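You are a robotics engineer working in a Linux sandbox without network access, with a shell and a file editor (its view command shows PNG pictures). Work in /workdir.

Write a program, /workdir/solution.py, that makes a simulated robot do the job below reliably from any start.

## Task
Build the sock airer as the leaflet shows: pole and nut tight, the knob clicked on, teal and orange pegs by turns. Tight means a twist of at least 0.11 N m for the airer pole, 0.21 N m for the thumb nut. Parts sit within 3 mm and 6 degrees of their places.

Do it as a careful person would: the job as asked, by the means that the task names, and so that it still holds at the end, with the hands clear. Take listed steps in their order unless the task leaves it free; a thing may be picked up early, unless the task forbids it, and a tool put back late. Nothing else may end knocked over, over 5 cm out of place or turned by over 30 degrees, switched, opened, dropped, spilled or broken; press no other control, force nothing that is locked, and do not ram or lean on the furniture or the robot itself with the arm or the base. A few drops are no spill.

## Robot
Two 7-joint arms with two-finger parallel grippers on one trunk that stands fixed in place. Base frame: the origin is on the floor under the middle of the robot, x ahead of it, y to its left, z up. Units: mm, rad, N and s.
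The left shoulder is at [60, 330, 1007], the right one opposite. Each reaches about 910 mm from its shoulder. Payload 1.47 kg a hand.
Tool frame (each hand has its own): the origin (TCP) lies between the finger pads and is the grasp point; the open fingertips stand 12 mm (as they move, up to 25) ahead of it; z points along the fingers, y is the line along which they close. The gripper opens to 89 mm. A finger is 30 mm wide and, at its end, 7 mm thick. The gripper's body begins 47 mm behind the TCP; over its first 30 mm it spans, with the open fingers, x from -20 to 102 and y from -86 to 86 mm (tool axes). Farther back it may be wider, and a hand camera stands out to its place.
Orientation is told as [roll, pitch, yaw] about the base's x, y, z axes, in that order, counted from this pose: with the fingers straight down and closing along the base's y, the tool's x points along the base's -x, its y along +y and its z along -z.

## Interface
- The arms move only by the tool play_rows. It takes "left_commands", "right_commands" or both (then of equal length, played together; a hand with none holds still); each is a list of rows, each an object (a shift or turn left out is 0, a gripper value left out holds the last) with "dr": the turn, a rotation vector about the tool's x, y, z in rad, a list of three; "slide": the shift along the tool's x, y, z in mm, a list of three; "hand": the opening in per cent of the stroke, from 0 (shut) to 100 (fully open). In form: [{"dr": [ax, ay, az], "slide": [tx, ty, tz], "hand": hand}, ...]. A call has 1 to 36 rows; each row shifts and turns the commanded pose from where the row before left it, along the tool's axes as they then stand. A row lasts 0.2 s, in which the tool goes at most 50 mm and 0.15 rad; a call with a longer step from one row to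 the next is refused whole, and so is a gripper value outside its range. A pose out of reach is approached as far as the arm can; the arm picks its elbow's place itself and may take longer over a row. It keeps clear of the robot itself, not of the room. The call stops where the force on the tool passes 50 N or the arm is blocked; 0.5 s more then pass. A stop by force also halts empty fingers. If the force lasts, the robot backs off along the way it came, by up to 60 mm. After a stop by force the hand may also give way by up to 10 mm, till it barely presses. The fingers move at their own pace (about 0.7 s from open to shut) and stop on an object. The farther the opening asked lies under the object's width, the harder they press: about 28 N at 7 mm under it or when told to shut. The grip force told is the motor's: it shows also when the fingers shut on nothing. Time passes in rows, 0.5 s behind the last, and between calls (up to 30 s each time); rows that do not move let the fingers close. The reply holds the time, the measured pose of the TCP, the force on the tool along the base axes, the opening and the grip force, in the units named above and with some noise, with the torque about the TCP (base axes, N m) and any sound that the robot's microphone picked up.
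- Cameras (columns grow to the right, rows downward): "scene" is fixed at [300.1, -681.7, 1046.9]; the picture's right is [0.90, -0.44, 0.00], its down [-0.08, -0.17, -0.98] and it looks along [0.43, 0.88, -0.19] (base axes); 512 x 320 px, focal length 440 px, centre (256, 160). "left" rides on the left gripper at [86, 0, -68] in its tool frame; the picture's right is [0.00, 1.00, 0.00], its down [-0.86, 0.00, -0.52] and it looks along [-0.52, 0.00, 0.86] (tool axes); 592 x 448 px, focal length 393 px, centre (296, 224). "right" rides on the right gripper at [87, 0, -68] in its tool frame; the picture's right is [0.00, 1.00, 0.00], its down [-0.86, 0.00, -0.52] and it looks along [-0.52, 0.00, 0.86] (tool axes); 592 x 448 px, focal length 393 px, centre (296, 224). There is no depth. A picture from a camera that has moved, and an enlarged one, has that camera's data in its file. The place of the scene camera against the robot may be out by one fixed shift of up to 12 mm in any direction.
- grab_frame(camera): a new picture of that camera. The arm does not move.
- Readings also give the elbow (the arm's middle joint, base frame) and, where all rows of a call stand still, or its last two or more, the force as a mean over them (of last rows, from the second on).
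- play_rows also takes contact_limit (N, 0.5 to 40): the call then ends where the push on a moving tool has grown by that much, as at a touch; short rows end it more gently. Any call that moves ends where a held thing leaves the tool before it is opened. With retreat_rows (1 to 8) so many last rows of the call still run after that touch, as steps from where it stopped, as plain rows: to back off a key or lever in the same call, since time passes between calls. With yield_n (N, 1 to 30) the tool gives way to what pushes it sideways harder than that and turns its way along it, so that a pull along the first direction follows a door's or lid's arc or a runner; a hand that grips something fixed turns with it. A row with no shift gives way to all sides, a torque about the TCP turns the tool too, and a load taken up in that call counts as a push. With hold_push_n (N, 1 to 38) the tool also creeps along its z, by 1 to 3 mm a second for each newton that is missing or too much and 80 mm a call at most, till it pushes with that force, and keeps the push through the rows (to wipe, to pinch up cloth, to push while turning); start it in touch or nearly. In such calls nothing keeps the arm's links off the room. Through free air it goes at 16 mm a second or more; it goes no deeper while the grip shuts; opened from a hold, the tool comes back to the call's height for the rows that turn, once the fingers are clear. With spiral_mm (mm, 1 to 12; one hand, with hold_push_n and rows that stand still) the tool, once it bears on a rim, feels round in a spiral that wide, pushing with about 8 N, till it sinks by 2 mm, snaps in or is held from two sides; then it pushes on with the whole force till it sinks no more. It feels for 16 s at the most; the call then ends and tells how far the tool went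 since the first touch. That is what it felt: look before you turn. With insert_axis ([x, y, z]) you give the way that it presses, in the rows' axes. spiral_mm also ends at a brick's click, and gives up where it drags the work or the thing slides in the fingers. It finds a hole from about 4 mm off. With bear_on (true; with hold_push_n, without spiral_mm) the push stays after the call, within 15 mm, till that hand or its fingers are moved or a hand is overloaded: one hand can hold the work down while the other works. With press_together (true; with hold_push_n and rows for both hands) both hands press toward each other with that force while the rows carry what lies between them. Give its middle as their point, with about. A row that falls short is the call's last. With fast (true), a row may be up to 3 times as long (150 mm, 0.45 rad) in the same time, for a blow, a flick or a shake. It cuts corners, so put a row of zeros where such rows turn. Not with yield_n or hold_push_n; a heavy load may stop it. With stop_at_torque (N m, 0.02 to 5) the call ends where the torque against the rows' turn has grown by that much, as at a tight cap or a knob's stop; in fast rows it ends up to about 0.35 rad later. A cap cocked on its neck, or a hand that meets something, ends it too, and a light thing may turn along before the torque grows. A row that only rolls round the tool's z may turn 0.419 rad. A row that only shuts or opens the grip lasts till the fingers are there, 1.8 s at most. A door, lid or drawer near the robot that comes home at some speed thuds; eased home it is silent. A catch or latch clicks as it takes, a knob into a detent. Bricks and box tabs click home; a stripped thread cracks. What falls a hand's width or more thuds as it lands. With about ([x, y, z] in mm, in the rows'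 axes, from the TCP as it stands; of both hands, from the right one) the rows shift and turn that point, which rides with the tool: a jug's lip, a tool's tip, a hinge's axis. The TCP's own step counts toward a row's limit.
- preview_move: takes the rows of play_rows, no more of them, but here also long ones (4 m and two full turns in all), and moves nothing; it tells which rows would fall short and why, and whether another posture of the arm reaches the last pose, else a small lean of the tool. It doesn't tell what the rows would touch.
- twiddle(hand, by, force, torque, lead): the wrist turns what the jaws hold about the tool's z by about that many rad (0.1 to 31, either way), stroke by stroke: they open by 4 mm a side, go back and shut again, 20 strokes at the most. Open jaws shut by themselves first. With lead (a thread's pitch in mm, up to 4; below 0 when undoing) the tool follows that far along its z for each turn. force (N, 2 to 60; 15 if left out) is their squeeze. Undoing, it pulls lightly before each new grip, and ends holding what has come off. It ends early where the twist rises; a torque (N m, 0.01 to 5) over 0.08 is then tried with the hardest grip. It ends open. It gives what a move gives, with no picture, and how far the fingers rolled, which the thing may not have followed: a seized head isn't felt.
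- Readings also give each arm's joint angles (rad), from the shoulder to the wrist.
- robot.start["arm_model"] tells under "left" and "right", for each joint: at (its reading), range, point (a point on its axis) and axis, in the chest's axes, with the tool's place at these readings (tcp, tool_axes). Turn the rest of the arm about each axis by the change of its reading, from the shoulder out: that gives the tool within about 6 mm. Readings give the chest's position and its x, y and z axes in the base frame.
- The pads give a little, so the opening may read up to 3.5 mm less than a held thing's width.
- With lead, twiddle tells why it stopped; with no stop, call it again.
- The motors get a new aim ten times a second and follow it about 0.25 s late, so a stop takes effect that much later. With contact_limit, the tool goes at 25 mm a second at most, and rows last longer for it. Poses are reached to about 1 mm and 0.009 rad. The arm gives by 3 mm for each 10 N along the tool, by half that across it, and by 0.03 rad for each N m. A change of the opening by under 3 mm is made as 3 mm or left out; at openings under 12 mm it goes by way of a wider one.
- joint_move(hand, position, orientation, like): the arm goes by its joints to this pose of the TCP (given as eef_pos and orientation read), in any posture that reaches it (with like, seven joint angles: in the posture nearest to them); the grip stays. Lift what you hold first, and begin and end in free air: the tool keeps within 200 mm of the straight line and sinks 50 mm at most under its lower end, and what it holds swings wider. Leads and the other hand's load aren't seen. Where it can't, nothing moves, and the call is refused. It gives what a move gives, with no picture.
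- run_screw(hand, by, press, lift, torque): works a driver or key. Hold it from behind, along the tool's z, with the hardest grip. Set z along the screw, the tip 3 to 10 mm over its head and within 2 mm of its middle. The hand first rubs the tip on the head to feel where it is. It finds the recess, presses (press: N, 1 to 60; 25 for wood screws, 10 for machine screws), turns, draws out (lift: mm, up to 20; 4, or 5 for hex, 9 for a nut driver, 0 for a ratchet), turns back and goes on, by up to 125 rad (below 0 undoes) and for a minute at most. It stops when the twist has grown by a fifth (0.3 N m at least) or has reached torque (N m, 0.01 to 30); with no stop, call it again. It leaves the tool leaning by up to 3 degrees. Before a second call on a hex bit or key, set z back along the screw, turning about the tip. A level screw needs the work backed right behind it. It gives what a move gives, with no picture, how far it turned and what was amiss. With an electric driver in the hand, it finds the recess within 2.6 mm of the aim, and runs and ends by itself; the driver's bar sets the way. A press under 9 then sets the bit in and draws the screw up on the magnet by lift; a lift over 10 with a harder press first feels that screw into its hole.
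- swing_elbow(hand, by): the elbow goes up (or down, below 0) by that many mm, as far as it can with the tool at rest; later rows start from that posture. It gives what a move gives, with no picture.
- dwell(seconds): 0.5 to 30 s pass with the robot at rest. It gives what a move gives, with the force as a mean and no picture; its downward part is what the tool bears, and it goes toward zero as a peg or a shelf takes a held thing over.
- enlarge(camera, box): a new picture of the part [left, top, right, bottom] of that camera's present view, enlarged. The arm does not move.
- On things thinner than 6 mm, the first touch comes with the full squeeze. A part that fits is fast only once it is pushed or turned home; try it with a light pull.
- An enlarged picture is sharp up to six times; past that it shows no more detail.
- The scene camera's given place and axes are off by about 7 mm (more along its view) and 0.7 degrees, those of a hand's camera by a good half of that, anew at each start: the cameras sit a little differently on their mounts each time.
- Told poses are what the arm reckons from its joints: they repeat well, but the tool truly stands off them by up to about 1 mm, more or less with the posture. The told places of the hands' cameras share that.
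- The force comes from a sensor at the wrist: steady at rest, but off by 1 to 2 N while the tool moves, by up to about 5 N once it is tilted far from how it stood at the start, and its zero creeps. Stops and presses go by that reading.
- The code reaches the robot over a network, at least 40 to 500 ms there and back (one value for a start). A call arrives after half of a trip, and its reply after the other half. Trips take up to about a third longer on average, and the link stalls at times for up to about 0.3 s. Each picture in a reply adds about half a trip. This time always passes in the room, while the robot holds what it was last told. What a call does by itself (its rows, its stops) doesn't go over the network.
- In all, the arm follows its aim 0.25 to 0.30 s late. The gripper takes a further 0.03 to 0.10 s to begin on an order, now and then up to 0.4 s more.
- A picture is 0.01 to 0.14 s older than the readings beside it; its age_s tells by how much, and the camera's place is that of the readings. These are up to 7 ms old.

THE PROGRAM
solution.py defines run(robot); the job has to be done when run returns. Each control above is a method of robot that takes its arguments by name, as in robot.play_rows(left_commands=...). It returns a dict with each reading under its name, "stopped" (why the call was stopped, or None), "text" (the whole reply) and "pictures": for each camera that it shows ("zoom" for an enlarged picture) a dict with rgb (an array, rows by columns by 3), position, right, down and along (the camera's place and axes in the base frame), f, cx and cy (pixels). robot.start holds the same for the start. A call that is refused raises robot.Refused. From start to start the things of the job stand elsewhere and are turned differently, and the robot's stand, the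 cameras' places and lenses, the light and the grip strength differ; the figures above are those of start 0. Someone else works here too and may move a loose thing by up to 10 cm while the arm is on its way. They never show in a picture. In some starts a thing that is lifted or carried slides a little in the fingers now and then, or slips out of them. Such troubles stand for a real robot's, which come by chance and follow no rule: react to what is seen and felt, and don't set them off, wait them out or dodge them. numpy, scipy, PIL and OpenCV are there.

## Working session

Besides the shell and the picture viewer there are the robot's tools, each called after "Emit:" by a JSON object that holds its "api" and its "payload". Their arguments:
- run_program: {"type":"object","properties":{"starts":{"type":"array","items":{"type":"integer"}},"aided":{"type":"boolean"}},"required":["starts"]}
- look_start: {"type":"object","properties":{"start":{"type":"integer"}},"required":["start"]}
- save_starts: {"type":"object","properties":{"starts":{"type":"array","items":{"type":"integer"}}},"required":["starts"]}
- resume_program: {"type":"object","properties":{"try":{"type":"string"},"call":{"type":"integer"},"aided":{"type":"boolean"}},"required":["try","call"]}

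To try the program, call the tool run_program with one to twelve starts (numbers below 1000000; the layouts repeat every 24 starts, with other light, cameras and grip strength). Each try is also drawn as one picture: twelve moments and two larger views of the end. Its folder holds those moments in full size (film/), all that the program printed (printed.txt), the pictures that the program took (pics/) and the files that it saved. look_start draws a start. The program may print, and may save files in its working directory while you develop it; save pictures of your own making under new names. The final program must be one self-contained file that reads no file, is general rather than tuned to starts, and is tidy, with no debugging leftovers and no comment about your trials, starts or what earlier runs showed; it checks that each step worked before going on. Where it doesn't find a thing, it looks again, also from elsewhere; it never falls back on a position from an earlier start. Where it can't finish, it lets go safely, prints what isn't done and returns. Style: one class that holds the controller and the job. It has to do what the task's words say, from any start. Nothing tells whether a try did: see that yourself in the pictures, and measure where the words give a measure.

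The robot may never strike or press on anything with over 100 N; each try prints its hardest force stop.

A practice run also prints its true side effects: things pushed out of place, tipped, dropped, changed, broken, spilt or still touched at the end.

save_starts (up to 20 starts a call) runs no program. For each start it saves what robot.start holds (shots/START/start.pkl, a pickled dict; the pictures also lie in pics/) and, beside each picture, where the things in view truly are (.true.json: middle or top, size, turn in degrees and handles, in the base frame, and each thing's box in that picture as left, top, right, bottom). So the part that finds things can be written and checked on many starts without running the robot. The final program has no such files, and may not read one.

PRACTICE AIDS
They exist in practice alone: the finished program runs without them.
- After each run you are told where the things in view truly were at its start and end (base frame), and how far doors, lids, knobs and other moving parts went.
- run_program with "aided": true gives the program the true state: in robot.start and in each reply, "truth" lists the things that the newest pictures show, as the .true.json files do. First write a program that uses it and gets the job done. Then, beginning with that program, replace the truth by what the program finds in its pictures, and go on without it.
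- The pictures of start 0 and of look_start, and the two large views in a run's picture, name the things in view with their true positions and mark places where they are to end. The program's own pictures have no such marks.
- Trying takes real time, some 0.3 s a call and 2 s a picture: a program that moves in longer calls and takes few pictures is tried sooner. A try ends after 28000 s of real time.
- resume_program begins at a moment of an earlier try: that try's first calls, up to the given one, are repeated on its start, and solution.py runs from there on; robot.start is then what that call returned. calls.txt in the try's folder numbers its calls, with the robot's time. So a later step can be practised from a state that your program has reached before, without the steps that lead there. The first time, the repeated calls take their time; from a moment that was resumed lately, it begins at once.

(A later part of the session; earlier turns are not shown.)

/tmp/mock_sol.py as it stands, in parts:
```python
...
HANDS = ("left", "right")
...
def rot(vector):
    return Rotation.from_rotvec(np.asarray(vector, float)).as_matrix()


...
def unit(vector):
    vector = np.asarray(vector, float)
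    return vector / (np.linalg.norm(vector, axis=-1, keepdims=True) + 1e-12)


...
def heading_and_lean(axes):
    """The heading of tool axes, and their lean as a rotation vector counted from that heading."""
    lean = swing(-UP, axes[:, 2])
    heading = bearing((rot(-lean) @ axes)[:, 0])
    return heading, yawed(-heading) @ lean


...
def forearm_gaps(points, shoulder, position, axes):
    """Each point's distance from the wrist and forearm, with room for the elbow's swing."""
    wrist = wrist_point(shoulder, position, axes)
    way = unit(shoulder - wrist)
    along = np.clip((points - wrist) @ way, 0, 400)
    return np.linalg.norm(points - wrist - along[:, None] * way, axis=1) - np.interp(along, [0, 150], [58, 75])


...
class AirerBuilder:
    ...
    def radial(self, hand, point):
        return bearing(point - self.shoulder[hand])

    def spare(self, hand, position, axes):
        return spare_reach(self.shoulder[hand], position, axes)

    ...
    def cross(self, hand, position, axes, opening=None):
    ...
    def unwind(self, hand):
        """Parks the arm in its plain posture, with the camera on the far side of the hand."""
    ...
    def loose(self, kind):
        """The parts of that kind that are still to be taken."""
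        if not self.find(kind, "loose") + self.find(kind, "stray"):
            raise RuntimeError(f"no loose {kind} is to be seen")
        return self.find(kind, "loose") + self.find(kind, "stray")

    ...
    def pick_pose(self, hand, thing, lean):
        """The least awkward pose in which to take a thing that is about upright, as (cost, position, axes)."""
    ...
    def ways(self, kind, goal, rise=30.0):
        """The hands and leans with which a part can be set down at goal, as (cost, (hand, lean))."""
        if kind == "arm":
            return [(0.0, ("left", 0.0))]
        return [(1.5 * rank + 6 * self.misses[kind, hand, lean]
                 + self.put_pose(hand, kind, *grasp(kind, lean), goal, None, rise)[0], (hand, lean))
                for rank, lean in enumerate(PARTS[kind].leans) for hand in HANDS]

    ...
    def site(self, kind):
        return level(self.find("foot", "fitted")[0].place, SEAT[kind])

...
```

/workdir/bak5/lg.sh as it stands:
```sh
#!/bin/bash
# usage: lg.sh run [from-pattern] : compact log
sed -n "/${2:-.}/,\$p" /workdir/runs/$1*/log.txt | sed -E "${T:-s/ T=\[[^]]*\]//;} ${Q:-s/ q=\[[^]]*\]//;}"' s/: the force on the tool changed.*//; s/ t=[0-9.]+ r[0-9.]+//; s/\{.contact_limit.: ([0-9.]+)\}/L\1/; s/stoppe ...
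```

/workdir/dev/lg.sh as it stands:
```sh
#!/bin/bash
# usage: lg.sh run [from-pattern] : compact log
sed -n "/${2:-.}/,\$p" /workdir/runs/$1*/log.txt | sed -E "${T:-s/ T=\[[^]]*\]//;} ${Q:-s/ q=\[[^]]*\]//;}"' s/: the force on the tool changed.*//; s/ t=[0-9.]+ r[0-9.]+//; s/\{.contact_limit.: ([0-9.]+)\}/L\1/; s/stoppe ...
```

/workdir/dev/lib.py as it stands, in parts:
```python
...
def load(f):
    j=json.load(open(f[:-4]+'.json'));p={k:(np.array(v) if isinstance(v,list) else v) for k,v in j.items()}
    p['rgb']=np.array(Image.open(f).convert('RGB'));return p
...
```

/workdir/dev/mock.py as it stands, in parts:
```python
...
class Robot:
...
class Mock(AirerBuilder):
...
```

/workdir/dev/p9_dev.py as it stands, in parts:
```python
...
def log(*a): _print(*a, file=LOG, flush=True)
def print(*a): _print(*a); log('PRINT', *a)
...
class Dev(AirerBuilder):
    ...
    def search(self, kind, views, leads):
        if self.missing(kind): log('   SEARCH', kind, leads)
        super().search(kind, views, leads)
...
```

Emit:
{"api": "run_program", "payload": {"starts": [54,55,56,57,58,59,60,61]}}

```text
start 54: the program ran to its end; ended at 1557 s after 542 calls; force stops 0; side effects: airer knob on the floor; picture: runs/032_start54/film.png
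truly, at the start (base frame, mm): airer foot middle [731.0, 236.0, 756.0], turned -85.0 degrees; bearing bush middle [854.0, -93.0, 753.0], turned -80.0 degrees; airer hub middle [659.0, -7.0, 752.0], turned -122.0 degrees; airer arm middle [585.0, 486.0, 762.0], turned -78.0 degrees; dolly peg middle [666.0, -128.0, 781.0], turned -87.0 degrees; airer arm middle [626.0, 494.0, 762.0], turned -78.0 degrees; dolly peg middle [667.0, -168.0, 781.0], turned -87.0 degrees; airer arm middle [668.0, 503.0, 762.0], turned -78.0 degrees; dolly peg middle [669.0, -208.0, 781.0], turned -87.0 degrees; airer arm middle [709.0, 511.0, 762.0], turned -78.0 degrees; dolly peg middle [706.0, -126.0, 781.0], turned -87.0 degrees; airer arm middle [750.0, 519.0, 762.0], turned -78.0 degrees; dolly peg middle [707.0, -166.0, 781.0], turned -87.0 degrees; airer arm middle [791.0, 528.0, 762.0], turned -78.0 degrees; dolly peg middle [709.0, -206.0, 781.0], turned -87.0 degrees; clamp disc middle [843.0, -29.0, 753.0], turned -80.0 degrees
truly, at the end (base frame, mm): airer foot middle [589.0, 220.0, 756.0], turned -88.0 degrees; airer hub middle [590.0, 220.0, 885.0], turned -104.0 degrees; airer arm middle [573.0, 151.0, 895.0], turned -104.0 degrees; airer arm middle [607.0, 288.0, 894.0], turned 76.0 degrees; airer arm middle [522.0, 200.0, 895.0], turned -164.0 degrees; airer arm middle [658.0, 239.0, 894.0], turned 16.0 degrees; airer arm middle [641.0, 170.0, 894.0], turned -44.0 degrees; airer arm middle [539.0, 269.0, 895.0], turned 136.0 degrees; clamp disc middle [589.0, 219.0, 914.0], turned -31.0 degrees; airer pole middle [589.0, 220.0, 851.0], turned -48.0 degrees; thumb nut middle [589.0, 220.0, 926.0], turned -149.0 degrees; top knob middle [238.0, 37.0, 16.0], turned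 52.0 degrees; arm rest middle [685.0, 522.0, 752.0], turned -78.0 degrees
Setback while trying to screw on the pole: the pole slipped out of the fingers.
Setback while trying to fit the arms: the arm slipped out of the fingers.
Setback while trying to click on the knob: no loose knob is to be seen.
Setback while trying to click on the knob: no loose knob is to be seen.
Setback while trying to click on the knob: no loose knob is to be seen.
Setback while trying to click on the knob: no loose knob is to be seen.
FAILED click on the knob
real 1554 cpu 73

start 55: the program ran to its end; ended at 2186 s after 794 calls; force stops 0; side effects: none; picture: runs/032_start55/film.png
truly, at the start (base frame, mm): airer foot middle [732.0, 170.0, 756.0], turned -96.0 degrees; bearing bush middle [791.0, -39.0, 753.0], turned -86.0 degrees; airer hub middle [666.0, 16.0, 752.0], turned -127.0 degrees; airer arm middle [585.0, 434.0, 762.0], turned -79.0 degrees; dolly peg middle [639.0, -110.0, 781.0], turned -72.0 degrees; airer arm middle [626.0, 443.0, 762.0], turned -79.0 degrees; dolly peg middle [651.0, -149.0, 781.0], turned -72.0 degrees; airer arm middle [667.0, 451.0, 762.0], turned -79.0 degrees; dolly peg middle [663.0, -187.0, 781.0], turned -72.0 degrees; airer arm middle [708.0, 459.0, 762.0], turned -79.0 degrees; dolly peg middle [677.0, -98.0, 781.0], turned -72.0 degrees; airer arm middle [750.0, 467.0, 762.0], turned -79.0 degrees; dolly peg middle [689.0, -136.0, 781.0], turned -72.0 degrees; airer arm middle [791.0, 475.0, 762.0], turned -79.0 degrees; dolly peg middle [701.0, -174.0, 781.0], turned -72.0 degrees; clamp disc middle [786.0, 25.0, 753.0], turned -86.0 degrees
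truly, at the end (base frame, mm): airer foot middle [611.0, 179.0, 756.0], turned -98.0 degrees; airer hub middle [610.0, 180.0, 885.0], turned -101.0 degrees; airer arm middle [597.0, 110.0, 894.0], turned -101.0 degrees; airer arm middle [557.0, 226.0, 895.0], turned 139.0 degrees; airer arm middle [543.0, 157.0, 894.0], turned -161.0 degrees; airer arm middle [677.0, 202.0, 894.0], turned 19.0 degrees; airer arm middle [664.0, 133.0, 894.0], turned -41.0 degrees; dolly peg middle [541.0, 21.0, 747.0], turned -125.0 degrees; clamp disc middle [610.0, 180.0, 914.0], turned -95.0 degrees; airer pole middle [611.0, 179.0, 851.0], turned -60.0 degrees; thumb nut middle [611.0, 179.0, 926.0], turned -72.0 degrees; top knob middle [611.0, 179.0, 950.0], turned -74.0 degrees; arm rest middle [685.0, 470.0, 752.0], turned -79.0 degrees
Setback while trying to fit the hub: the hub slipped out of the fingers.
Setback while trying to fit the arms: the arm slipped out of the fingers.
Setback while trying to fit the arms: no hand can get at the part.
Setback while trying to fit the pegs: the orange peg slipped out of the fingers.
Setback while trying to fit the pegs: the orange peg slipped out of the fingers.
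Setback while trying to fit the pegs: the fingers met something at the orange peg.
Setback while trying to fit the pegs: the fingers met something at the orange peg.
FAILED fit the pegs
real 1882 cpu 192

start 56: the program ran to its end; ended at 1065 s after 412 calls; force stops 0; side effects: none; picture: runs/032_start56/film.png
truly, at the start (base frame, mm): airer foot middle [734.0, 227.0, 756.0], turned -85.0 degrees; bearing bush middle [851.0, -38.0, 753.0], turned -89.0 degrees; airer hub middle [697.0, -13.0, 752.0], turned -62.0 degrees; airer arm middle [561.0, 485.0, 762.0], turned -68.0 degrees; dolly peg middle [677.0, -145.0, 781.0], turned -70.0 degrees; airer arm middle [600.0, 500.0, 762.0], turned -68.0 degrees; dolly peg middle [691.0, -183.0, 781.0], turned -70.0 degrees; airer arm middle [639.0, 516.0, 762.0], turned -68.0 degrees; dolly peg middle [704.0, -220.0, 781.0], turned -70.0 degrees; airer arm middle [678.0, 531.0, 762.0], turned -68.0 degrees; dolly peg middle [715.0, -132.0, 781.0], turned -70.0 degrees; airer arm middle [717.0, 547.0, 762.0], turned -68.0 degrees; dolly peg middle [729.0, -169.0, 781.0], turned -70.0 degrees; airer arm middle [756.0, 562.0, 762.0], turned -68.0 degrees; dolly peg middle [742.0, -207.0, 781.0], turned -70.0 degrees; clamp disc middle [850.0, 27.0, 753.0], turned -89.0 degrees
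truly, at the end (base frame, mm): airer foot middle [591.0, 230.0, 756.0], turned -87.0 degrees; bearing bush middle [851.0, -38.0, 753.0], turned -89.0 degrees; airer hub middle [697.0, -13.0, 752.0], turned -62.0 degrees; airer arm middle [561.0, 485.0, 762.0], turned -68.0 degrees; dolly peg middle [677.0, -145.0, 781.0], turned -70.0 degrees; airer arm middle [600.0, 500.0, 762.0], turned -68.0 degrees; dolly peg middle [691.0, -183.0, 781.0], turned -70.0 degrees; airer arm middle [639.0, 516.0, 762.0], turned -68.0 degrees; dolly peg middle [704.0, -220.0, 781.0], turned -70.0 degrees; airer arm middle [678.0, 531.0, 762.0], turned -68.0 degrees; dolly peg middle [715.0, -132.0, 781.0], turned -70.0 degrees; airer arm middle [717.0, 547.0, 762.0], turned -68.0 degrees; dolly peg middle [729.0, -169.0, 781.0], turned -70.0 degrees; airer arm middle [756.0, 562.0, 762.0], turned -68.0 degrees; dolly peg middle [742.0, -207.0, 781.0], turned -70.0 degrees; clamp disc middle [850.0, 27.0, 753.0], turned -89.0 degrees
Setback while trying to screw on the pole: the pole slipped out of the fingers.
Setback while trying to screw on the pole: no loose pole is to be seen.
Setback while trying to screw on the pole: no loose pole is to be seen.
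Setback while trying to screw on the pole: no loose pole is to be seen.
FAILED screw on the pole
real 715 cpu 137

start 57: the program ran to its end; ended at 379 s after 125 calls; force stops 0; side effects: airer pole is still touched; picture: runs/032_start57/film.png
truly, at the start (base frame, mm): airer foot middle [715.0, 234.0, 756.0], turned -76.0 degrees; bearing bush middle [828.0, 17.0, 753.0], turned -81.0 degrees; airer hub middle [594.0, 45.0, 752.0], turned -95.0 degrees; airer arm middle [575.0, 432.0, 762.0], turned -91.0 degrees; dolly peg middle [634.0, -130.0, 781.0], turned -61.0 degrees; airer arm middle [617.0, 432.0, 762.0], turned -91.0 degrees; dolly peg middle [653.0, -165.0, 781.0], turned -61.0 degrees; airer arm middle [659.0, 431.0, 762.0], turned -91.0 degrees; dolly peg middle [672.0, -200.0, 781.0], turned -61.0 degrees; airer arm middle [701.0, 430.0, 762.0], turned -91.0 degrees; dolly peg middle [669.0, -111.0, 781.0], turned -61.0 degrees; airer arm middle [743.0, 430.0, 762.0], turned -91.0 degrees; dolly peg middle [688.0, -146.0, 781.0], turned -61.0 degrees; airer arm middle [785.0, 429.0, 762.0], turned -91.0 degrees; dolly peg middle [708.0, -181.0, 781.0], turned -61.0 degrees; clamp disc middle [818.0, 81.0, 753.0], turned -81.0 degrees
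truly, at the end (base frame, mm): airer foot middle [591.0, 260.0, 756.0], turned -76.0 degrees; bearing bush middle [828.0, 17.0, 753.0], turned -81.0 degrees; airer hub middle [594.0, 45.0, 752.0], turned -95.0 degrees; airer arm middle [575.0, 432.0, 762.0], turned -91.0 degrees; airer arm middle [617.0, 432.0, 762.0], turned -91.0 degrees; airer arm middle [659.0, 431.0, 762.0], turned -91.0 degrees; airer arm middle [701.0, 430.0, 762.0], turned -91.0 degrees; airer arm middle [743.0, 430.0, 762.0], turned -91.0 degrees; airer arm middle [785.0, 429.0, 762.0], turned -91.0 degrees; clamp disc middle [818.0, 81.0, 753.0], turned -81.0 degrees; airer pole middle [591.0, 260.0, 851.0], turned -53.0 degrees; thumb nut middle [687.0, 101.0, 747.0], turned -73.0 degrees; parts board middle [828.0, 17.0, 751.0], turned -81.0 degrees; leaflet middle [1015.0, 120.0, 873.0], turned -89.0 degrees; peg block middle [671.0, -155.0, 758.0], turned -61.0 degrees
Setback while trying to fit the bush: an arm brushed against something.
Setback while trying to fit the bush: an arm brushed against something.
Setback while trying to fit the bush: an arm brushed against something.
Setback while trying to fit the bush: an arm brushed against something.
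FAILED fit the bush
Setback while trying to clear: an arm brushed against something.
Setback while trying to clear: an arm brushed against something.
Setback while trying to clear: an arm brushed against something.
Setback while trying to clear: an arm brushed against something.
real 257 cpu 16

start 58: the program ran to its end; ended at 295 s after 119 calls; force stops 0; side effects: none; picture: runs/032_start58/film.png
truly, at the start (base frame, mm): airer foot middle [711.0, 163.0, 756.0], turned -63.0 degrees; bearing bush middle [796.0, -61.0, 753.0], turned -81.0 degrees; airer hub middle [678.0, -20.0, 752.0], turned -84.0 degrees; airer arm middle [583.0, 402.0, 762.0], turned -58.0 degrees; dolly peg middle [654.0, -116.0, 781.0], turned -90.0 degrees; airer arm middle [619.0, 424.0, 762.0], turned -58.0 degrees; dolly peg middle [653.0, -156.0, 781.0], turned -90.0 degrees; airer arm middle [654.0, 446.0, 762.0], turned -58.0 degrees; dolly peg middle [653.0, -196.0, 781.0], turned -90.0 degrees; airer arm middle [690.0, 468.0, 762.0], turned -58.0 degrees; dolly peg middle [694.0, -116.0, 781.0], turned -90.0 degrees; airer arm middle [726.0, 490.0, 762.0], turned -58.0 degrees; dolly peg middle [693.0, -156.0, 781.0], turned -90.0 degrees; airer arm middle [762.0, 512.0, 762.0], turned -58.0 degrees; dolly peg middle [693.0, -196.0, 781.0], turned -90.0 degrees; clamp disc middle [786.0, 4.0, 753.0], turned -81.0 degrees
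truly, at the end (base frame, mm): airer foot middle [530.0, -425.0, 756.0], turned -119.0 degrees; airer hub middle [678.0, -20.0, 752.0], turned -84.0 degrees; airer arm middle [583.0, 402.0, 762.0], turned -58.0 degrees; dolly peg middle [654.0, -116.0, 781.0], turned -90.0 degrees; airer arm middle [619.0, 424.0, 762.0], turned -58.0 degrees; dolly peg middle [653.0, -156.0, 781.0], turned -90.0 degrees; airer arm middle [654.0, 446.0, 762.0], turned -58.0 degrees; dolly peg middle [653.0, -196.0, 781.0], turned -90.0 degrees; airer arm middle [690.0, 468.0, 762.0], turned -58.0 degrees; dolly peg middle [694.0, -116.0, 781.0], turned -90.0 degrees; airer arm middle [726.0, 490.0, 762.0], turned -58.0 degrees; dolly peg middle [693.0, -156.0, 781.0], turned -90.0 degrees; airer arm middle [762.0, 512.0, 762.0], turned -58.0 degrees; dolly peg middle [694.0, -197.0, 782.0], turned -91.0 degrees; clamp disc middle [786.0, 4.0, 753.0], turned -82.0 degrees; airer pole middle [779.0, -178.0, 766.0], turned -79.0 degrees
Setback while trying to screw on the pole: dropped, but still held.
Setback while trying to screw on the pole: the airer can't be made out.
Setback while trying to screw on the pole: the airer can't be made out.
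Setback while trying to screw on the pole: the airer can't be made out.
FAILED screw on the pole
real 233 cpu 29

start 59: the program ran to its end; ended at 1163 s after 439 calls; force stops 0; side effects: airer pole on the floor; picture: runs/032_start59/film.png
truly, at the start (base frame, mm): airer foot middle [753.0, 167.0, 756.0], turned -56.0 degrees; bearing bush middle [819.0, -58.0, 753.0], turned -100.0 degrees; airer hub middle [631.0, -17.0, 752.0], turned -63.0 degrees; airer arm middle [532.0, 341.0, 762.0], turned -83.0 degrees; dolly peg middle [688.0, -101.0, 781.0], turned -119.0 degrees; airer arm middle [574.0, 346.0, 762.0], turned -83.0 degrees; dolly peg middle [669.0, -136.0, 781.0], turned -119.0 degrees; airer arm middle [616.0, 352.0, 762.0], turned -83.0 degrees; dolly peg middle [650.0, -171.0, 781.0], turned -119.0 degrees; airer arm middle [657.0, 357.0, 762.0], turned -83.0 degrees; dolly peg middle [723.0, -120.0, 781.0], turned -119.0 degrees; airer arm middle [699.0, 362.0, 762.0], turned -83.0 degrees; dolly peg middle [704.0, -155.0, 781.0], turned -119.0 degrees; airer arm middle [741.0, 368.0, 762.0], turned -83.0 degrees; dolly peg middle [685.0, -190.0, 781.0], turned -119.0 degrees; clamp disc middle [831.0, 6.0, 753.0], turned -100.0 degrees
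truly, at the end (base frame, mm): airer foot middle [601.0, 150.0, 756.0], turned -61.0 degrees; bearing bush middle [819.0, -58.0, 753.0], turned -100.0 degrees; airer hub middle [631.0, -17.0, 752.0], turned -63.0 degrees; airer arm middle [532.0, 341.0, 762.0], turned -83.0 degrees; dolly peg middle [688.0, -101.0, 781.0], turned -119.0 degrees; airer arm middle [574.0, 346.0, 762.0], turned -83.0 degrees; dolly peg middle [669.0, -136.0, 781.0], turned -119.0 degrees; airer arm middle [616.0, 352.0, 762.0], turned -83.0 degrees; dolly peg middle [650.0, -171.0, 781.0], turned -119.0 degrees; airer arm middle [657.0, 357.0, 762.0], turned -83.0 degrees; dolly peg middle [723.0, -120.0, 781.0], turned -119.0 degrees; airer arm middle [699.0, 362.0, 762.0], turned -83.0 degrees; dolly peg middle [704.0, -155.0, 781.0], turned -119.0 degrees; airer arm middle [741.0, 368.0, 762.0], turned -83.0 degrees; dolly peg middle [685.0, -190.0, 781.0], turned -119.0 degrees; clamp disc middle [830.0, 6.0, 753.0], turned -100.0 degrees
Setback while trying to screw on the pole: the pole slipped out of the fingers.
Setback while trying to screw on the pole: no loose pole is to be seen.
Setback while trying to screw on the pole: no loose pole is to be seen.
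Setback while trying to screw on the pole: no loose pole is to be seen.
FAILED screw on the pole
real 839 cpu 199

start 60: the program ran to its end; ended at 1822 s after 675 calls; force stops 0; side effects: none; picture: runs/032_start60/film.png
truly, at the start (base frame, mm): airer foot middle [718.0, 215.0, 756.0], turned -124.0 degrees; bearing bush middle [819.0, -117.0, 753.0], turned -111.0 degrees; airer hub middle [659.0, 29.0, 752.0], turned -63.0 degrees; airer arm middle [538.0, 482.0, 762.0], turned -85.0 degrees; dolly peg middle [663.0, -144.0, 781.0], turned -98.0 degrees; airer arm middle [580.0, 486.0, 762.0], turned -85.0 degrees; dolly peg middle [657.0, -183.0, 781.0], turned -98.0 degrees; airer arm middle [622.0, 490.0, 762.0], turned -85.0 degrees; dolly peg middle [651.0, -223.0, 781.0], turned -98.0 degrees; airer arm middle [664.0, 493.0, 762.0], turned -85.0 degrees; dolly peg middle [702.0, -149.0, 781.0], turned -98.0 degrees; airer arm middle [705.0, 497.0, 762.0], turned -85.0 degrees; dolly peg middle [697.0, -189.0, 781.0], turned -98.0 degrees; airer arm middle [747.0, 501.0, 762.0], turned -85.0 degrees; dolly peg middle [691.0, -228.0, 781.0], turned -98.0 degrees; clamp disc middle [842.0, -57.0, 753.0], turned -111.0 degrees
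truly, at the end (base frame, mm): airer foot middle [610.0, 189.0, 756.0], turned -128.0 degrees; airer hub middle [609.0, 188.0, 885.0], turned -42.0 degrees; airer arm middle [662.0, 141.0, 894.0], turned -42.0 degrees; dolly peg middle [585.0, 75.0, 890.0], turned -121.0 degrees; airer arm middle [594.0, 119.0, 894.0], turned -102.0 degrees; dolly peg middle [634.0, 299.0, 890.0], turned -68.0 degrees; airer arm middle [625.0, 257.0, 895.0], turned 77.0 degrees; dolly peg middle [525.0, 267.0, 890.0], turned -54.0 degrees; airer arm middle [558.0, 236.0, 895.0], turned 137.0 degrees; dolly peg middle [501.0, 153.0, 889.0], turned -66.0 degrees; airer arm middle [543.0, 166.0, 894.0], turned -162.0 degrees; dolly peg middle [718.0, 223.0, 890.0], turned -68.0 degrees; airer arm middle [676.0, 209.0, 894.0], turned 18.0 degrees; dolly peg middle [695.0, 112.0, 889.0], turned -72.0 degrees; clamp disc middle [609.0, 189.0, 914.0], turned -115.0 degrees; airer pole middle [610.0, 189.0, 851.0], turned -79.0 degrees
Setback while trying to fit the arms: the arm slipped out of the fingers.
Setback while trying to fit the pegs: no loose orange peg is to be seen.
Setback while trying to fit the pegs: the orange peg isn't where it was.
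Setback while trying to fit the pegs: the orange peg isn't where it was.
Setback while trying to fit the pegs: the fingers missed the orange peg.
FAILED fit the pegs
real 1557 cpu 74

start 61: the program ran to its end; ended at 2130 s after 865 calls; force stops 0; side effects: none; picture: runs/032_start61/film.png
truly, at the start (base frame, mm): airer foot middle [702.0, 182.0, 756.0], turned -123.0 degrees; bearing bush middle [829.0, -117.0, 753.0], turned -114.0 degrees; airer hub middle [622.0, 20.0, 752.0], turned -98.0 degrees; airer arm middle [577.0, 402.0, 762.0], turned -70.0 degrees; dolly peg middle [631.0, -133.0, 781.0], turned -94.0 degrees; airer arm middle [616.0, 416.0, 762.0], turned -70.0 degrees; dolly peg middle [628.0, -173.0, 781.0], turned -94.0 degrees; airer arm middle [656.0, 431.0, 762.0], turned -70.0 degrees; dolly peg middle [626.0, -213.0, 781.0], turned -94.0 degrees; airer arm middle [695.0, 445.0, 762.0], turned -70.0 degrees; dolly peg middle [671.0, -136.0, 781.0], turned -94.0 degrees; airer arm middle [735.0, 459.0, 762.0], turned -70.0 degrees; dolly peg middle [668.0, -176.0, 781.0], turned -94.0 degrees; airer arm middle [774.0, 474.0, 762.0], turned -70.0 degrees; dolly peg middle [666.0, -216.0, 781.0], turned -94.0 degrees; clamp disc middle [855.0, -58.0, 753.0], turned -114.0 degrees
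truly, at the end (base frame, mm): airer foot middle [609.0, 181.0, 756.0], turned -123.0 degrees; airer hub middle [609.0, 180.0, 885.0], turned -104.0 degrees; airer arm middle [592.0, 112.0, 892.0], turned -104.0 degrees; dolly peg middle [631.0, -133.0, 781.0], turned -94.0 degrees; airer arm middle [626.0, 249.0, 892.0], turned 76.0 degrees; dolly peg middle [628.0, -173.0, 781.0], turned -94.0 degrees; airer arm middle [660.0, 131.0, 892.0], turned -44.0 degrees; dolly peg middle [626.0, -213.0, 781.0], turned -94.0 degrees; airer arm middle [558.0, 230.0, 892.0], turned 136.0 degrees; dolly peg middle [671.0, -136.0, 781.0], turned -94.0 degrees; airer arm middle [541.0, 161.0, 892.0], turned -164.0 degrees; dolly peg middle [668.0, -176.0, 781.0], turned -94.0 degrees; airer arm middle [677.0, 200.0, 892.0], turned 16.0 degrees; dolly peg middle [666.0, -216.0, 781.0], turned -94.0 degrees; clamp disc middle [610.0, 181.0, 914.0], turned -119.0 degrees; airer pole middle [609.0, 181.0, 851.0], turned -86.0 degrees
Setback while trying to fit the bush: the bush slipped out of the fingers.
Setback while trying to fit the hub: the hub doesn't go home.
Setback while trying to fit the arms: the arm slipped out of the fingers.
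Setback while trying to fit the arms: the arm doesn't go home.
Setback while trying to fit the disc: the disc slipped out of the fingers.
Setback while trying to fit the disc: no loose disc is to be seen.
Setback while trying to fit the disc: no loose disc is to be seen.
Setback while trying to fit the disc: no loose disc is to be seen.
FAILED fit the disc
real 1668 cpu 160
```

```bash
cd /workdir && grep -h DROP runs/032_*/log.txt; W=330 Q=' ' dev/lg.sh 032_start57 'STEP screw on' | tail -42 | head -30
```

```text
DROPS {('pole', 1): 14, ('arm', 2): 9, ('orange peg', 3): 6}
DROP pole at [650.63  23.32 962.  ]
DROP arm at [619.98 501.05 962.36]
DROPS {('hub', 1): 37, ('arm', 3): 31, ('teal peg', 3): 18, ('orange peg', 1): 0}
DROP hub at [608.1  179.6  959.81]
DROP arm at [642.6 151.  943.7]
DROP orange peg at [ 696.3  -177.3   890.38]
DROPS {('pole', 1): 1, ('bush', 1): 2, ('hub', 1): 36, ('arm', 4): 3, ('teal peg', 1): 13, ('orange peg', 1): 22}
DROP pole at [ 846.9  -103.4   953.05]
DROPS {('bush', 1): 24, ('hub', 1): 20, ('arm', 4): 28, ('teal peg', 3): 22}
DROPS {('pole', 1): 34, ('bush', 1): 29, ('nut', 1): 18, ('knob', 1): 25, ('teal peg', 2): 30}
DROP pole at [588.2  217.1  921.54]
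DROPS {('pole', 1): 23, ('bush', 1): 9, ('arm', 1): 32, ('knob', 1): 8}
DROP pole at [557.74 111.42 931.51]
DROPS {('arm', 6): 11}
DROP arm at [736.13 491.15 962.36]
DROPS {('bush', 1): 7, ('arm', 4): 33, ('disc', 1): 32, ('nut', 1): 34, ('teal peg', 3): 25, ('orange peg', 3): 21}
DROP bush at [ 823.3  -118.4   974.08]
DROP arm at [557.73 231.89 992.36]
DROP disc at [605.69 180.21 977.09]
#102 play_6 l p=[591.5, 259.9, 844.5] F=[0.6, 0.4, 0.0] w=45.1 q=[0.2 0.6 -0.1 2.6 -0.0 -1.2 0.1] 
#103 play_1 l p=[591.3, 259.9, 844.5] F=[0.5, -0.6, -0.1] w=17.1 q=[0.2 0.6 -0.1 2.6 -0.0 -1.2 0.1] 
#104 play_15 l p=[591.6, 259.6, 844.5] F=[1.5, -2.1, 0.0] w=17.1 q=[-0.0 0.7 -0.2 2.4 -0.8 -1.2 0.2] 
#105 play_1 l p=[590.9, 260.6, 844.3] F=[0.3, 0.6, -0.1] w=36.4 q=[-0.1 0.7 -0.2 2.4 -0.8 -1.2 0.2] 
#106 play_8 l p=[592.2, 259.6, 845.3] F=[0.6, 0.6, -0.3] w=36.4 q=[0.2 0.6 -0.1 2.6 -0.0 -1.2 0.1] 
#107 play_3 l p=[592.2, 259.6, 845.4] F=[0.6, 0.6, -0.2] w=36.4 q=[0.2 0.6 -0.1 2.6 -0.0 -1.2 0.1] 
#108 play_3 l p=[590.6, 259.8, 845.5] F=[0.6, 0.6, -0.2] w=36.4 q=[0.2 0.6 -0.1 2.6 -0.0 -1.2 0.1] 
#109 play_3 l p=[591.4, 259.2, 844.3] F=[0.7, 0.6, -0.2] w=36.4 q=[0.2 0.6 -0.1 2.6 -0.0 -1.2 0.1] 
#110 play_1 l p=[591.5, 259.7, 844.4] F=[0.9, 2.0, 0.3] w=17.1 q=[0.2 0.6 -0.1 2.6 -0.0 -1.2 0.1] 
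#111 play_14 l p=[591.5, 259.7, 844.4] F=[0.8, 1.7, -0.2] w=17.5 q=[0.2 0.6 -0.1 2.6 -0.0 -1.2 0.1] stop 2: the torque grew by the amount asked; the commanded pose is now the measured one
#112 play_1 l p=[591.5, 259.7, 844.4] F=[0.7, 0.5, -0.3] w=36.4 q=[0.2 0.6 -0.1 2.6 -0.0 -1.2 0.1] 
#113 play_5 l p=[532.1, 267.6, 871.2] F=[0.7, 0.4, -0.2] w=36.4 q=[0.2 0.4 -0.1 2.8 -0.0 -1.2 0.0] 
CHECK step 3 call 114
STEP fit the bush
 TAKE left bush loose [828. 18. 748.] 0.75
#115 play_24 l p=[824.9, 22.6, 854.2] F=[0.1, 0.5, -0.1] w=88.9 q=[-0.1 1.2 0.8 1.1 -0.8 0.4 -0.0] 
 FIT #116 bush sup=0.99 at [828.51 16.38 748. ] d=[ 0.51 -1.62 0. ] turn=[0. 0. 0.] z=[0. 0.]
#117 play_1 l p=[824.9, 22.6, 854.5] F=[-0.1, 0.5, 0.0] w=45.5 q=[-0.1 1.2 0.8 1.1 -0.8 0.4 -0.0] 
#118 play_5 l p=[829.6, 21.3, 811.1] F=[0.1, 0.5, 0.0] w=45.5 q=[-0.1 1.3 0.8 1.0 -0.8 0.3 -0.0] the left forearm leant on something, up to 32 N hardest press of base, trunk or arm so far: 32 N
PRINT Setback while trying to fit the bush: an arm brushed against something.
RECOVER 
#119 play_1 l p=[829.8, 20.9, 812.0] F=[0.2, 0.4, 0.2] w=55.6 q=[-0.1 1.3 0.8 1.0 -0.8 0.3 -0.0] the left forearm leant on something, up to 33 N hardest press of base, trunk or arm so far: 33 N
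PRINT Setback while trying to fit the bush: an arm brushed against something.
RECOVER 
#120 play_1 l p=[829.4, 21.1, 810.1] F=[0.1, 0.4, 0.3] w=65.5 q=[-0.1 1.3 0.8 1.0 -0.9 0.3 -0.0] the left forearm leant on something, up to 33 N hardest press of base, trunk or arm so far: 33 N
PRINT Setback while trying to fit the bush: an arm brushed against something.
RECOVER 
#121 play_1 l p=[829.2, 20.9, 811.3] F=[0.2, 0.6, 0.1] w=75.6 q=[-0.1 1.3 0.8 1.0 -0.8 0.3 -0.0] the left forearm leant on something, up to 32 N hardest press of base, trunk or arm so far: 33 N
PRINT Setback while trying to fit the bush: an arm brushed against something.
PRINT FAILED fit the bush
```

View /workdir/runs/032_start57/film.png

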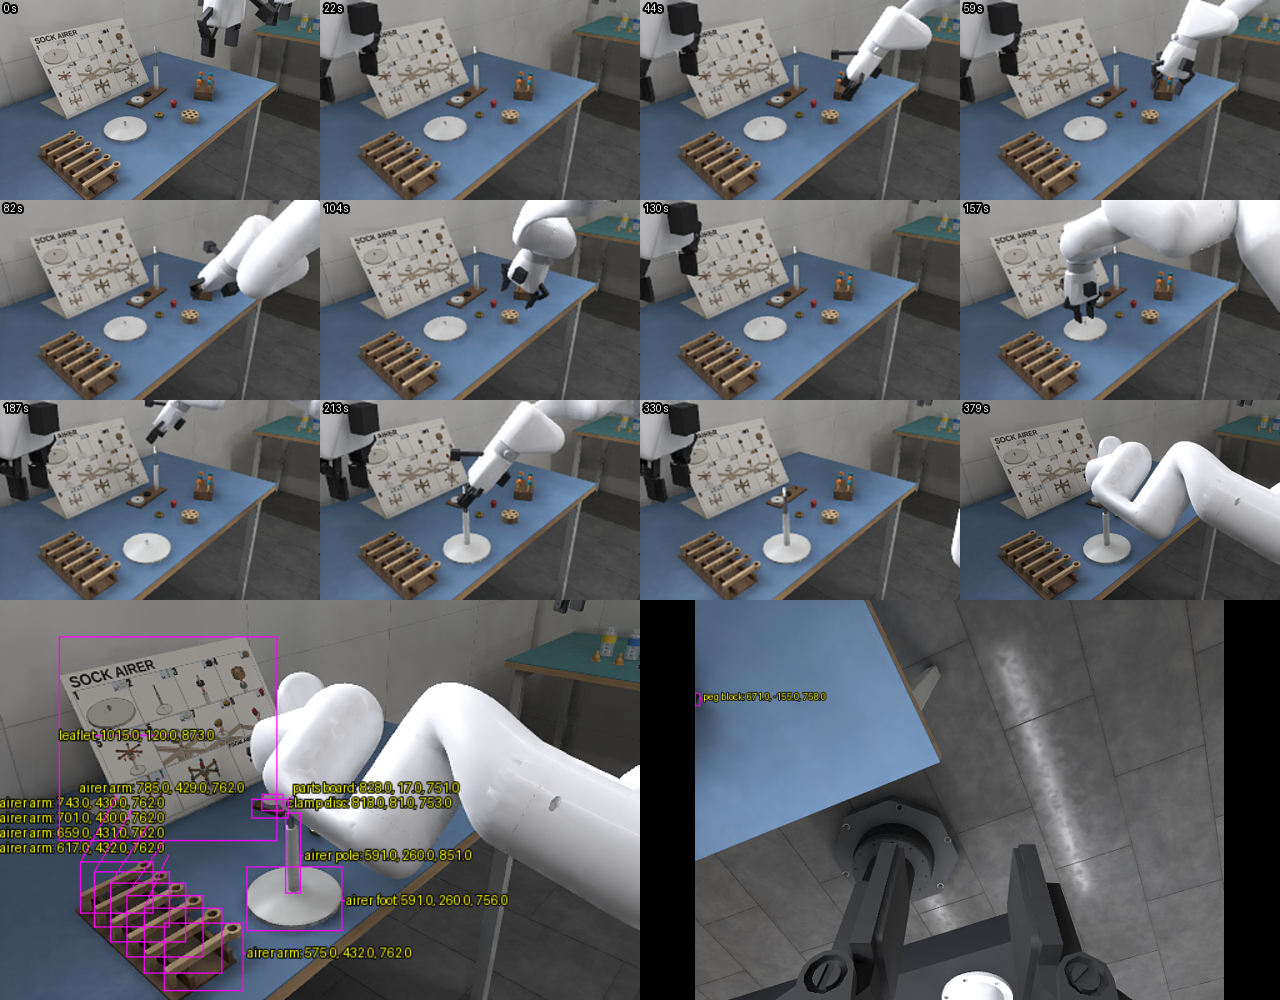

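```bash
cd /workdir && cat > /tmp/t2.py <<'EOF'
import sys; sys.argv=sys.argv[:1]
exec(open('/workdir/dev/mock.py').read())
import re
st=Robot().start; m=st['arm_model']['left']; print({k:np.round(v,2).tolist() for k,v in m.items() if k in('at','point','axis','tcp')})
def fk(hand,q):
    m=st['arm_model'][hand]; P=np.array(m['point'],float); A=np.array(m['axis'],float); tcp=np.array(m['tcp'],float); P=np.vstack([P,tcp])
    for i in range(7):
        R=rot(unit(A[i])*(q[i]-m['at'][i])); P[i+1:]=(P[i+1:]-P[i])@R.T+P[i]; A[i+1:]=A[i+1:]@R.T
    return P+st['chest position'],A
l=[x for x in open(glob.glob('runs/032_start57/log.txt')[0]) if x.startswith('#118 ')][0]
q=np.array(re.search(r'q=\[(.*?)\]',l)[1].split(),float); P,A=fk('left',q); print(P.round(),A.round(2))
tip=np.array([591,260,944.]); S=P[1]; W=P[5]
d=lambda a,b:np.linalg.norm(np.cross(tip-a,unit(b-a)))
print('line',d(S,W),'forearm axis',d(W,W+A[4]),'along',(tip-W)@A[4])
EOF
python3 /tmp/t2.py; grep -h "elbow" runs/032_start57/calls.txt | head -2; grep -c leant runs/0*/log.txt | grep -v ":0"
```

```text
{'at': [0.61, -0.11, -0.1, 2.05, -0.01, 1.19, -2.63], 'point': [[60.0, 330.0, 0.0], [60.0, 330.0, 0.0], [34.8, 347.5, 291.4], [80.3, 322.0, 296.9], [382.5, 151.6, 242.2], [382.5, 151.6, 242.2], [448.5, 114.2, 145.1]], 'axis': [[0.0, 0.0, -1.0], [0.57, 0.82, 0.0], [0.09, -0.06, -0.99], [0.49, 0.87, -0.01], [-0.81, 0.46, 0.37], [0.49, 0.87, 0.0], [0.0, -0.0, 1.0]], 'tcp': [448.5, 114.4, -4.7]}
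[[  60.  330. 1007.]
 [  60.  330. 1007.]
 [ 341.  358. 1085.]
 [ 354.  321. 1050.]
 [ 658.  174.  952.]
 [ 658.  174.  952.]
 [ 759.  104.  943.]
 [ 847.   37.  843.]] [[ 0.    0.   -1.  ]
 [-0.1   1.    0.  ]
 [-0.96 -0.1  -0.27]
 [ 0.12  0.71 -0.69]
 [-0.73  0.53  0.42]
 [ 0.56  0.82 -0.06]
 [-0.59  0.45  0.67]]
line 67.96245233964636 forearm axis 59.21140775714357 along 91.36303832902612
runs/028_start28/log.txt:2
runs/028_start29/log.txt:3
runs/028_start33/log.txt:4
runs/032_start57/log.txt:8
```

```bash
cd /workdir && cat >> dev/mock.py <<'EOF'
def from_ck(run,k=-1):
    f=sorted(glob.glob(f'/workdir/runs/{run}*/ck_*.pkl'),key=lambda f:float(os.path.basename(f).split('_')[1]))[k]
    i,state=pickle.load(open(f,'rb')); d=Mock(Robot()); d.out=[]
    for h in HANDS: d.unwind(h)
    for key in ('things','supports','misses','mount'): setattr(d,key,state[key])
    return d
EOF
cat > /tmp/t3.py <<'EOF'
import sys; sys.argv=sys.argv[:1]
exec(open('/workdir/dev/mock.py').read())
d=from_ck('032_start57'); b=d.loose('bush')[0]
for c,(h,lean) in d.ways('bush',d.site('bush'),89):
    c2,p,a=d.pick_pose(h,b,lean); print(h,lean,round(c,1),round(c2,1),p.round(),round(d.spare(h,p,a)),heading_and_lean(a)[0]-d.radial(h,p), forearm_gaps(np.array([[591,260,944.]]),d.shoulder[h],p,a))
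EOF
python3 /tmp/t3.py; grep -h -B3 -A1 leant runs/028_start{28,29,33}/log.txt | grep -E "leant|TAKE|PRINT" | sed -E 's/ F=.*q=/ q=/' | cut -c1-200
```

```text
left 0.75 0.0 0.6 [824.  22. 779.] 36 -0.30205514782183795 [43.62]
right 0.75 0.0 2.5 [824.  14. 779.] 22 0.3020199112074368 [306.94]
left 0.6 1.5 2.2 [825.  20. 780.] 17 -0.3013981580664018 [42.33]
right 0.6 1.5 5.6 [824.  16. 780.] 8 -8.326672684688674e-16 [272.8]
left 0.9 3.0 0.6 [821.  25. 778.] 43 -0.455293560086406 [33.74]
right 0.9 3.0 0.8 [821.  11. 778.] 36 0.3035369174102591 [313.99]
left 1.0 4.5 1.8 [819.  27. 777.] 50 -0.4567544645379128 [41.75]
right 1.0 4.5 1.7 [821.   7. 777.] 24 0.6086068231887898 [355.13]
#430 t=1150.0 r4.4 play_1 l p=[716.6, -186.9, 833.7] q=[0.3 1.2 0.7 1.0 -0.2 0.3 -0.7]   the left forearm leant on something, up to 6 N
#431 t=1152.2 r3.7 play_8 l p=[717.5, -185.9, 877.5] q=[0.3 1.2 0.7 1.0 -0.2 0.3 -0.6] held=[ 721.68 -192.83  787.78]  the left forearm leant on something, up to 6 N
#133 t=395.8 r2.1 play_6 l p=[774.2, -64.7, 778.1] q=[0.2 1.2 0.5 1.1 0.1 0.3 -0.8]  {'contact_limit': 5.0} the left forearm leant on something, up to 13 N
#134 t=396.9 r1.3 play_1 l p=[773.8, -64.3, 778.1] q=[0.2 1.2 0.5 1.1 0.1 0.3 -0.8]   the left forearm leant on something, up to 6 N
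#135 t=398.6 r1.8 play_5 l p=[774.9, -62.3, 807.0] q=[0.2 1.2 0.5 1.1 0.1 0.3 -0.8] held=[778.35 -66.22 776.9 ]  the left forearm leant on something, up to 5 N
#118 t=355.5 r0.9 play_5 l p=[827.8, 22.9, 802.2] q=[-0.1 1.3 0.8 1.0 -0.9 0.3 -0.0]   the left forearm leant on something, up to 20 N
#119 t=356.7 r0.8 play_3 l p=[825.9, 21.2, 801.7] q=[-0.1 1.3 0.8 1.0 -0.9 0.3 -0.0]   the left forearm leant on something, up to 25 N
#120 t=358.0 r0.8 play_3 l p=[826.4, 21.2, 802.4] q=[-0.1 1.3 0.8 1.0 -0.9 0.3 0.0]   the left forearm leant on something, up to 38 N hardest press of base, trunk or arm so far: 38 N
#121 t=359.1 r0.8 play_3 l p=[827.7, 21.4, 802.9] q=[-0.1 1.3 0.8 1.0 -0.9 0.3 0.0]   the left forearm leant on something, up to 52 N hardest press of base, trunk or arm so far: 52 N stops so far: 1 s
PRINT Setback while trying to fit the bush: the left hand doesn't reach its place.
```

```bash
cd /workdir && W=200 dev/lg.sh 032_start58 'STEP place' | head -62
```

```text
STEP place the foot
 TAKE left foot loose [710. 164. 740.] 0.0
#55 play_21 r p=[539.3, -500.3, 1079.2] F=[-0.2, 0.2, 0.2] w=88.8 
#56 play_24 l p=[710.0, 164.2, 859.7] F=[0.1, 0.0, -0.1] w=88.8 
 FIT #57 foot sup=0.88 at [710.09 163.5 740. ] d=[ 0.09 -0.5 0. ] turn=[0. 0. 0.] z=[0. 0.]
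#58 play_1 l p=[710.1, 164.3, 860.1] F=[-0.1, -0.1, -0.2] w=36.0 
#59 play_5 l p=[710.0, 164.2, 805.2] F=[0.0, 0.0, -0.1] w=36.0 
#60 play_7 l p=[710.4, 164.0, 786.0] F=[0.2, 0.1, 0.0] w=36.0 L5.0 
#61 play_1 l p=[710.4, 163.5, 786.4] F=[0.0, -1.2, 0.2] w=7.5 
#62 play_3 l p=[710.2, 164.0, 797.7] F=[0.5, -0.2, -12.4] w=7.2 held=[709.81 164.07 751.3 ] 
#63 play_11 l p=[590.8, 219.8, 799.2] F=[0.4, 0.0, -12.9] w=7.2 held=[590.33 219.92 752.8 ] 
#64 play_12 l p=[590.3, 220.1, 786.2] F=[0.7, -0.2, -11.7] w=7.2 held=[589.88 220.21 739.8 ] L6.0 stop 12
#65 play_1 l p=[589.8, 220.2, 785.5] F=[0.1, 0.0, -0.1] w=36.0 
#66 play_6 l p=[590.5, 219.6, 830.5] F=[0.2, 0.0, -0.2] w=36.0 
CHECK step 2 call 67
STEP screw on the pole
 TAKE right pole loose [ 808. -126. 748.] 0.65
#68 play_22 l p=[539.7, 559.9, 1080.7] F=[0.4, -0.1, 0.0] w=36.0 
#69 play_22 r p=[801.7, -125.7, 972.6] F=[-0.5, 0.7, 0.2] w=88.8 
 FIT #70 pole sup=0.92 at [ 805.41 -124.67 748. ] d=[-2.59 1.33 0. ] turn=[0. 0. 0.] z=[0. 0.]
#71 play_1 r p=[801.8, -125.7, 972.9] F=[-0.6, 0.6, 0.3] w=36.0 
#72 play_5 r p=[800.5, -126.9, 922.3] F=[-0.6, 0.5, -0.2] w=36.0 
#73 play_3 r p=[801.0, -125.6, 922.3] F=[-0.6, 0.5, -0.1] w=36.0 
#74 play_9 r p=[801.1, -124.9, 898.1] F=[-0.7, 0.6, -0.1] w=35.7 L5.0 
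#75 play_1 r p=[801.2, -125.2, 898.2] F=[-0.3, 0.4, 0.2] w=9.9 
#76 play_5 r p=[801.7, -125.8, 925.8] F=[-0.4, 0.6, -1.1] w=9.9 held=[ 805.74 -125.2 775.6 ] 
#77 play_25 r p=[511.9, 141.0, 933.1] F=[-0.8, 0.5, -1.2] w=9.9 held=[514.95 143.26 782.89] 
 FIT #79 pole sup=0.90 at [514.99 143.64 782.81] d=[ 0.04 0.37 -0.18] turn=[-2.84 -6.31 -4.88] z=[-4.21 5.01]
 FIT #80 foot sup=0.66 at [590.48 220. 740. ] d=[ 0.6 -0.21 0. ] turn=[0. 0. 0.] z=[0. 0.]
#81 play_6 r p=[587.6, 216.9, 933.4] F=[-0.5, 0.4, -1.0] w=9.9 held=[589.76 220.01 783. ] 
#82 play_3 r p=[587.8, 216.8, 925.1] F=[-1.0, 0.8, -1.0] w=9.9 held=[589.88 220.19 774.7 ] 
#83 play_3 r p=[589.5, 216.2, 925.1] F=[-0.5, 0.5, -1.2] w=9.9 held=[591.59 219.59 774.7 ] 
#84 play_3 r p=[588.2, 217.1, 925.9] F=[-0.5, 0.7, -1.0] w=9.9 held=[590.29 220.49 775.5 ] 
DROP pole at [588.2 217.1 921.54]
#85 play_5 r p=[588.0, 217.4, 918.2] F=[-0.4, 0.6, 0.0] w=19.2 held=[590.08 220.79 767.8 ] 
#87 play_1 r p=[588.2, 217.4, 918.6] F=[-0.6, 0.7, 0.1] w=9.6 held=[590.55 220.54 768.2 ] 
PRINT Setback while trying to screw on the pole: dropped, but still held.
RECOVER 
#88 play_14 r p=[587.1, 217.4, 1046.4] F=[-0.8, 1.3, -14.1] w=9.6 held=[589.07 220.68 896. ] 
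#89 play_34 r p=[539.6, -488.6, 1081.6] F=[-0.1, 0.2, -1.0] w=9.6 held=[ 471.22 -462.1 950.23] heard: thud
#90 play_3 r p=[538.8, -500.5, 1081.7] F=[0.0, 0.3, -1.0] w=9.6 held=[ 469.79 -472.06 951.07] 
#91 play_19 l p=[551.8, 227.2, 1087.3] F=[0.5, 0.2, 0.4] w=88.8 held=[ 469.69 -472.16 951.07] 
#93 play_9 l p=[552.3, 212.0, 1086.3] F=[0.8, 0.5, 0.5] w=88.8 held=[ 469.79 -471.96 951.07] 
#95 play_14 l p=[558.4, 241.2, 1127.2] F=[0.3, -0.2, 0.1] w=88.8 held=[ 469.79 -471.96 951.07] 
PRINT Setback while trying to screw on the pole: the airer can't be made out.
RECOVER 
#97 play_20 l p=[539.8, 560.4, 1079.6] F=[0.4, 0.0, 0.1] w=88.8 held=[ 469.69 -472.06 951.07] 
#98 play_19 l p=[551.7, 227.3, 1086.4] F=[0.4, 0.2, 0.3] w=88.8 held=[ 469.69 -472.06 951.07] 
#100 play_7 l p=[552.2, 212.2, 1086.9] F=[0.7, 0.5, 0.6] w=88.8 held=[ 469.79 -472.06 951.07] 
#102 play_14 l p=[558.1, 241.3, 1126.9] F=[0.3, -0.4, 0.2] w=88.8 held=[ 469.79 -471.96 951.07] 
PRINT Setback while trying to screw on the pole: the airer can't be made out.
RECOVER 
#104 play_20 l p=[539.1, 560.2, 1079.3] F=[0.3, 0.0, 0.3] w=88.8 held=[ 469.69 -472.06 951.07] 
#105 play_19 l p=[552.7, 226.9, 1086.4] F=[0.4, 0.0, 0.1] w=88.8 held=[ 469.69 -472.06 951.07] 
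#107 play_7 l p=[552.7, 212.4, 1087.5] F=[0.6, 0.5, 0.5] w=88.8 held=[ 469.69 -472.06 951.07] 
#109 play_14 l p=[557.4, 241.3, 1126.1] F=[0.2, -0.3, 0.2] w=88.8 held=[ 469.79 -471.96 951.07] 
PRINT Setback while trying to screw on the pole: the airer can't be made out.
PRINT FAILED screw on the pole
#111 play_20 l p=[539.6, 559.8, 1080.8] F=[0.3, 0.0, -0.1] w=88.8 held=[ 469.69 -472.06 951.07] 
#112 joint0 l p=[539.7, 559.5, 1079.7] F=[0.5, 0.0, 0.1] w=88.8 held=[ 469.79 -471.96 951.07] 
#113 play_29 r p=[803.2, -128.0, 938.5] F=[-0.6, 0.7, -1.0] w=9.6 held=[ 806.75 -126.2 788.1 ] 
#114 play_30 r p=[803.1, -127.6, 894.3] F=[-0.6, 0.5, -1.0] w=9.6 held=[ 806.65 -125.8 743.9 ] L6.0 
```

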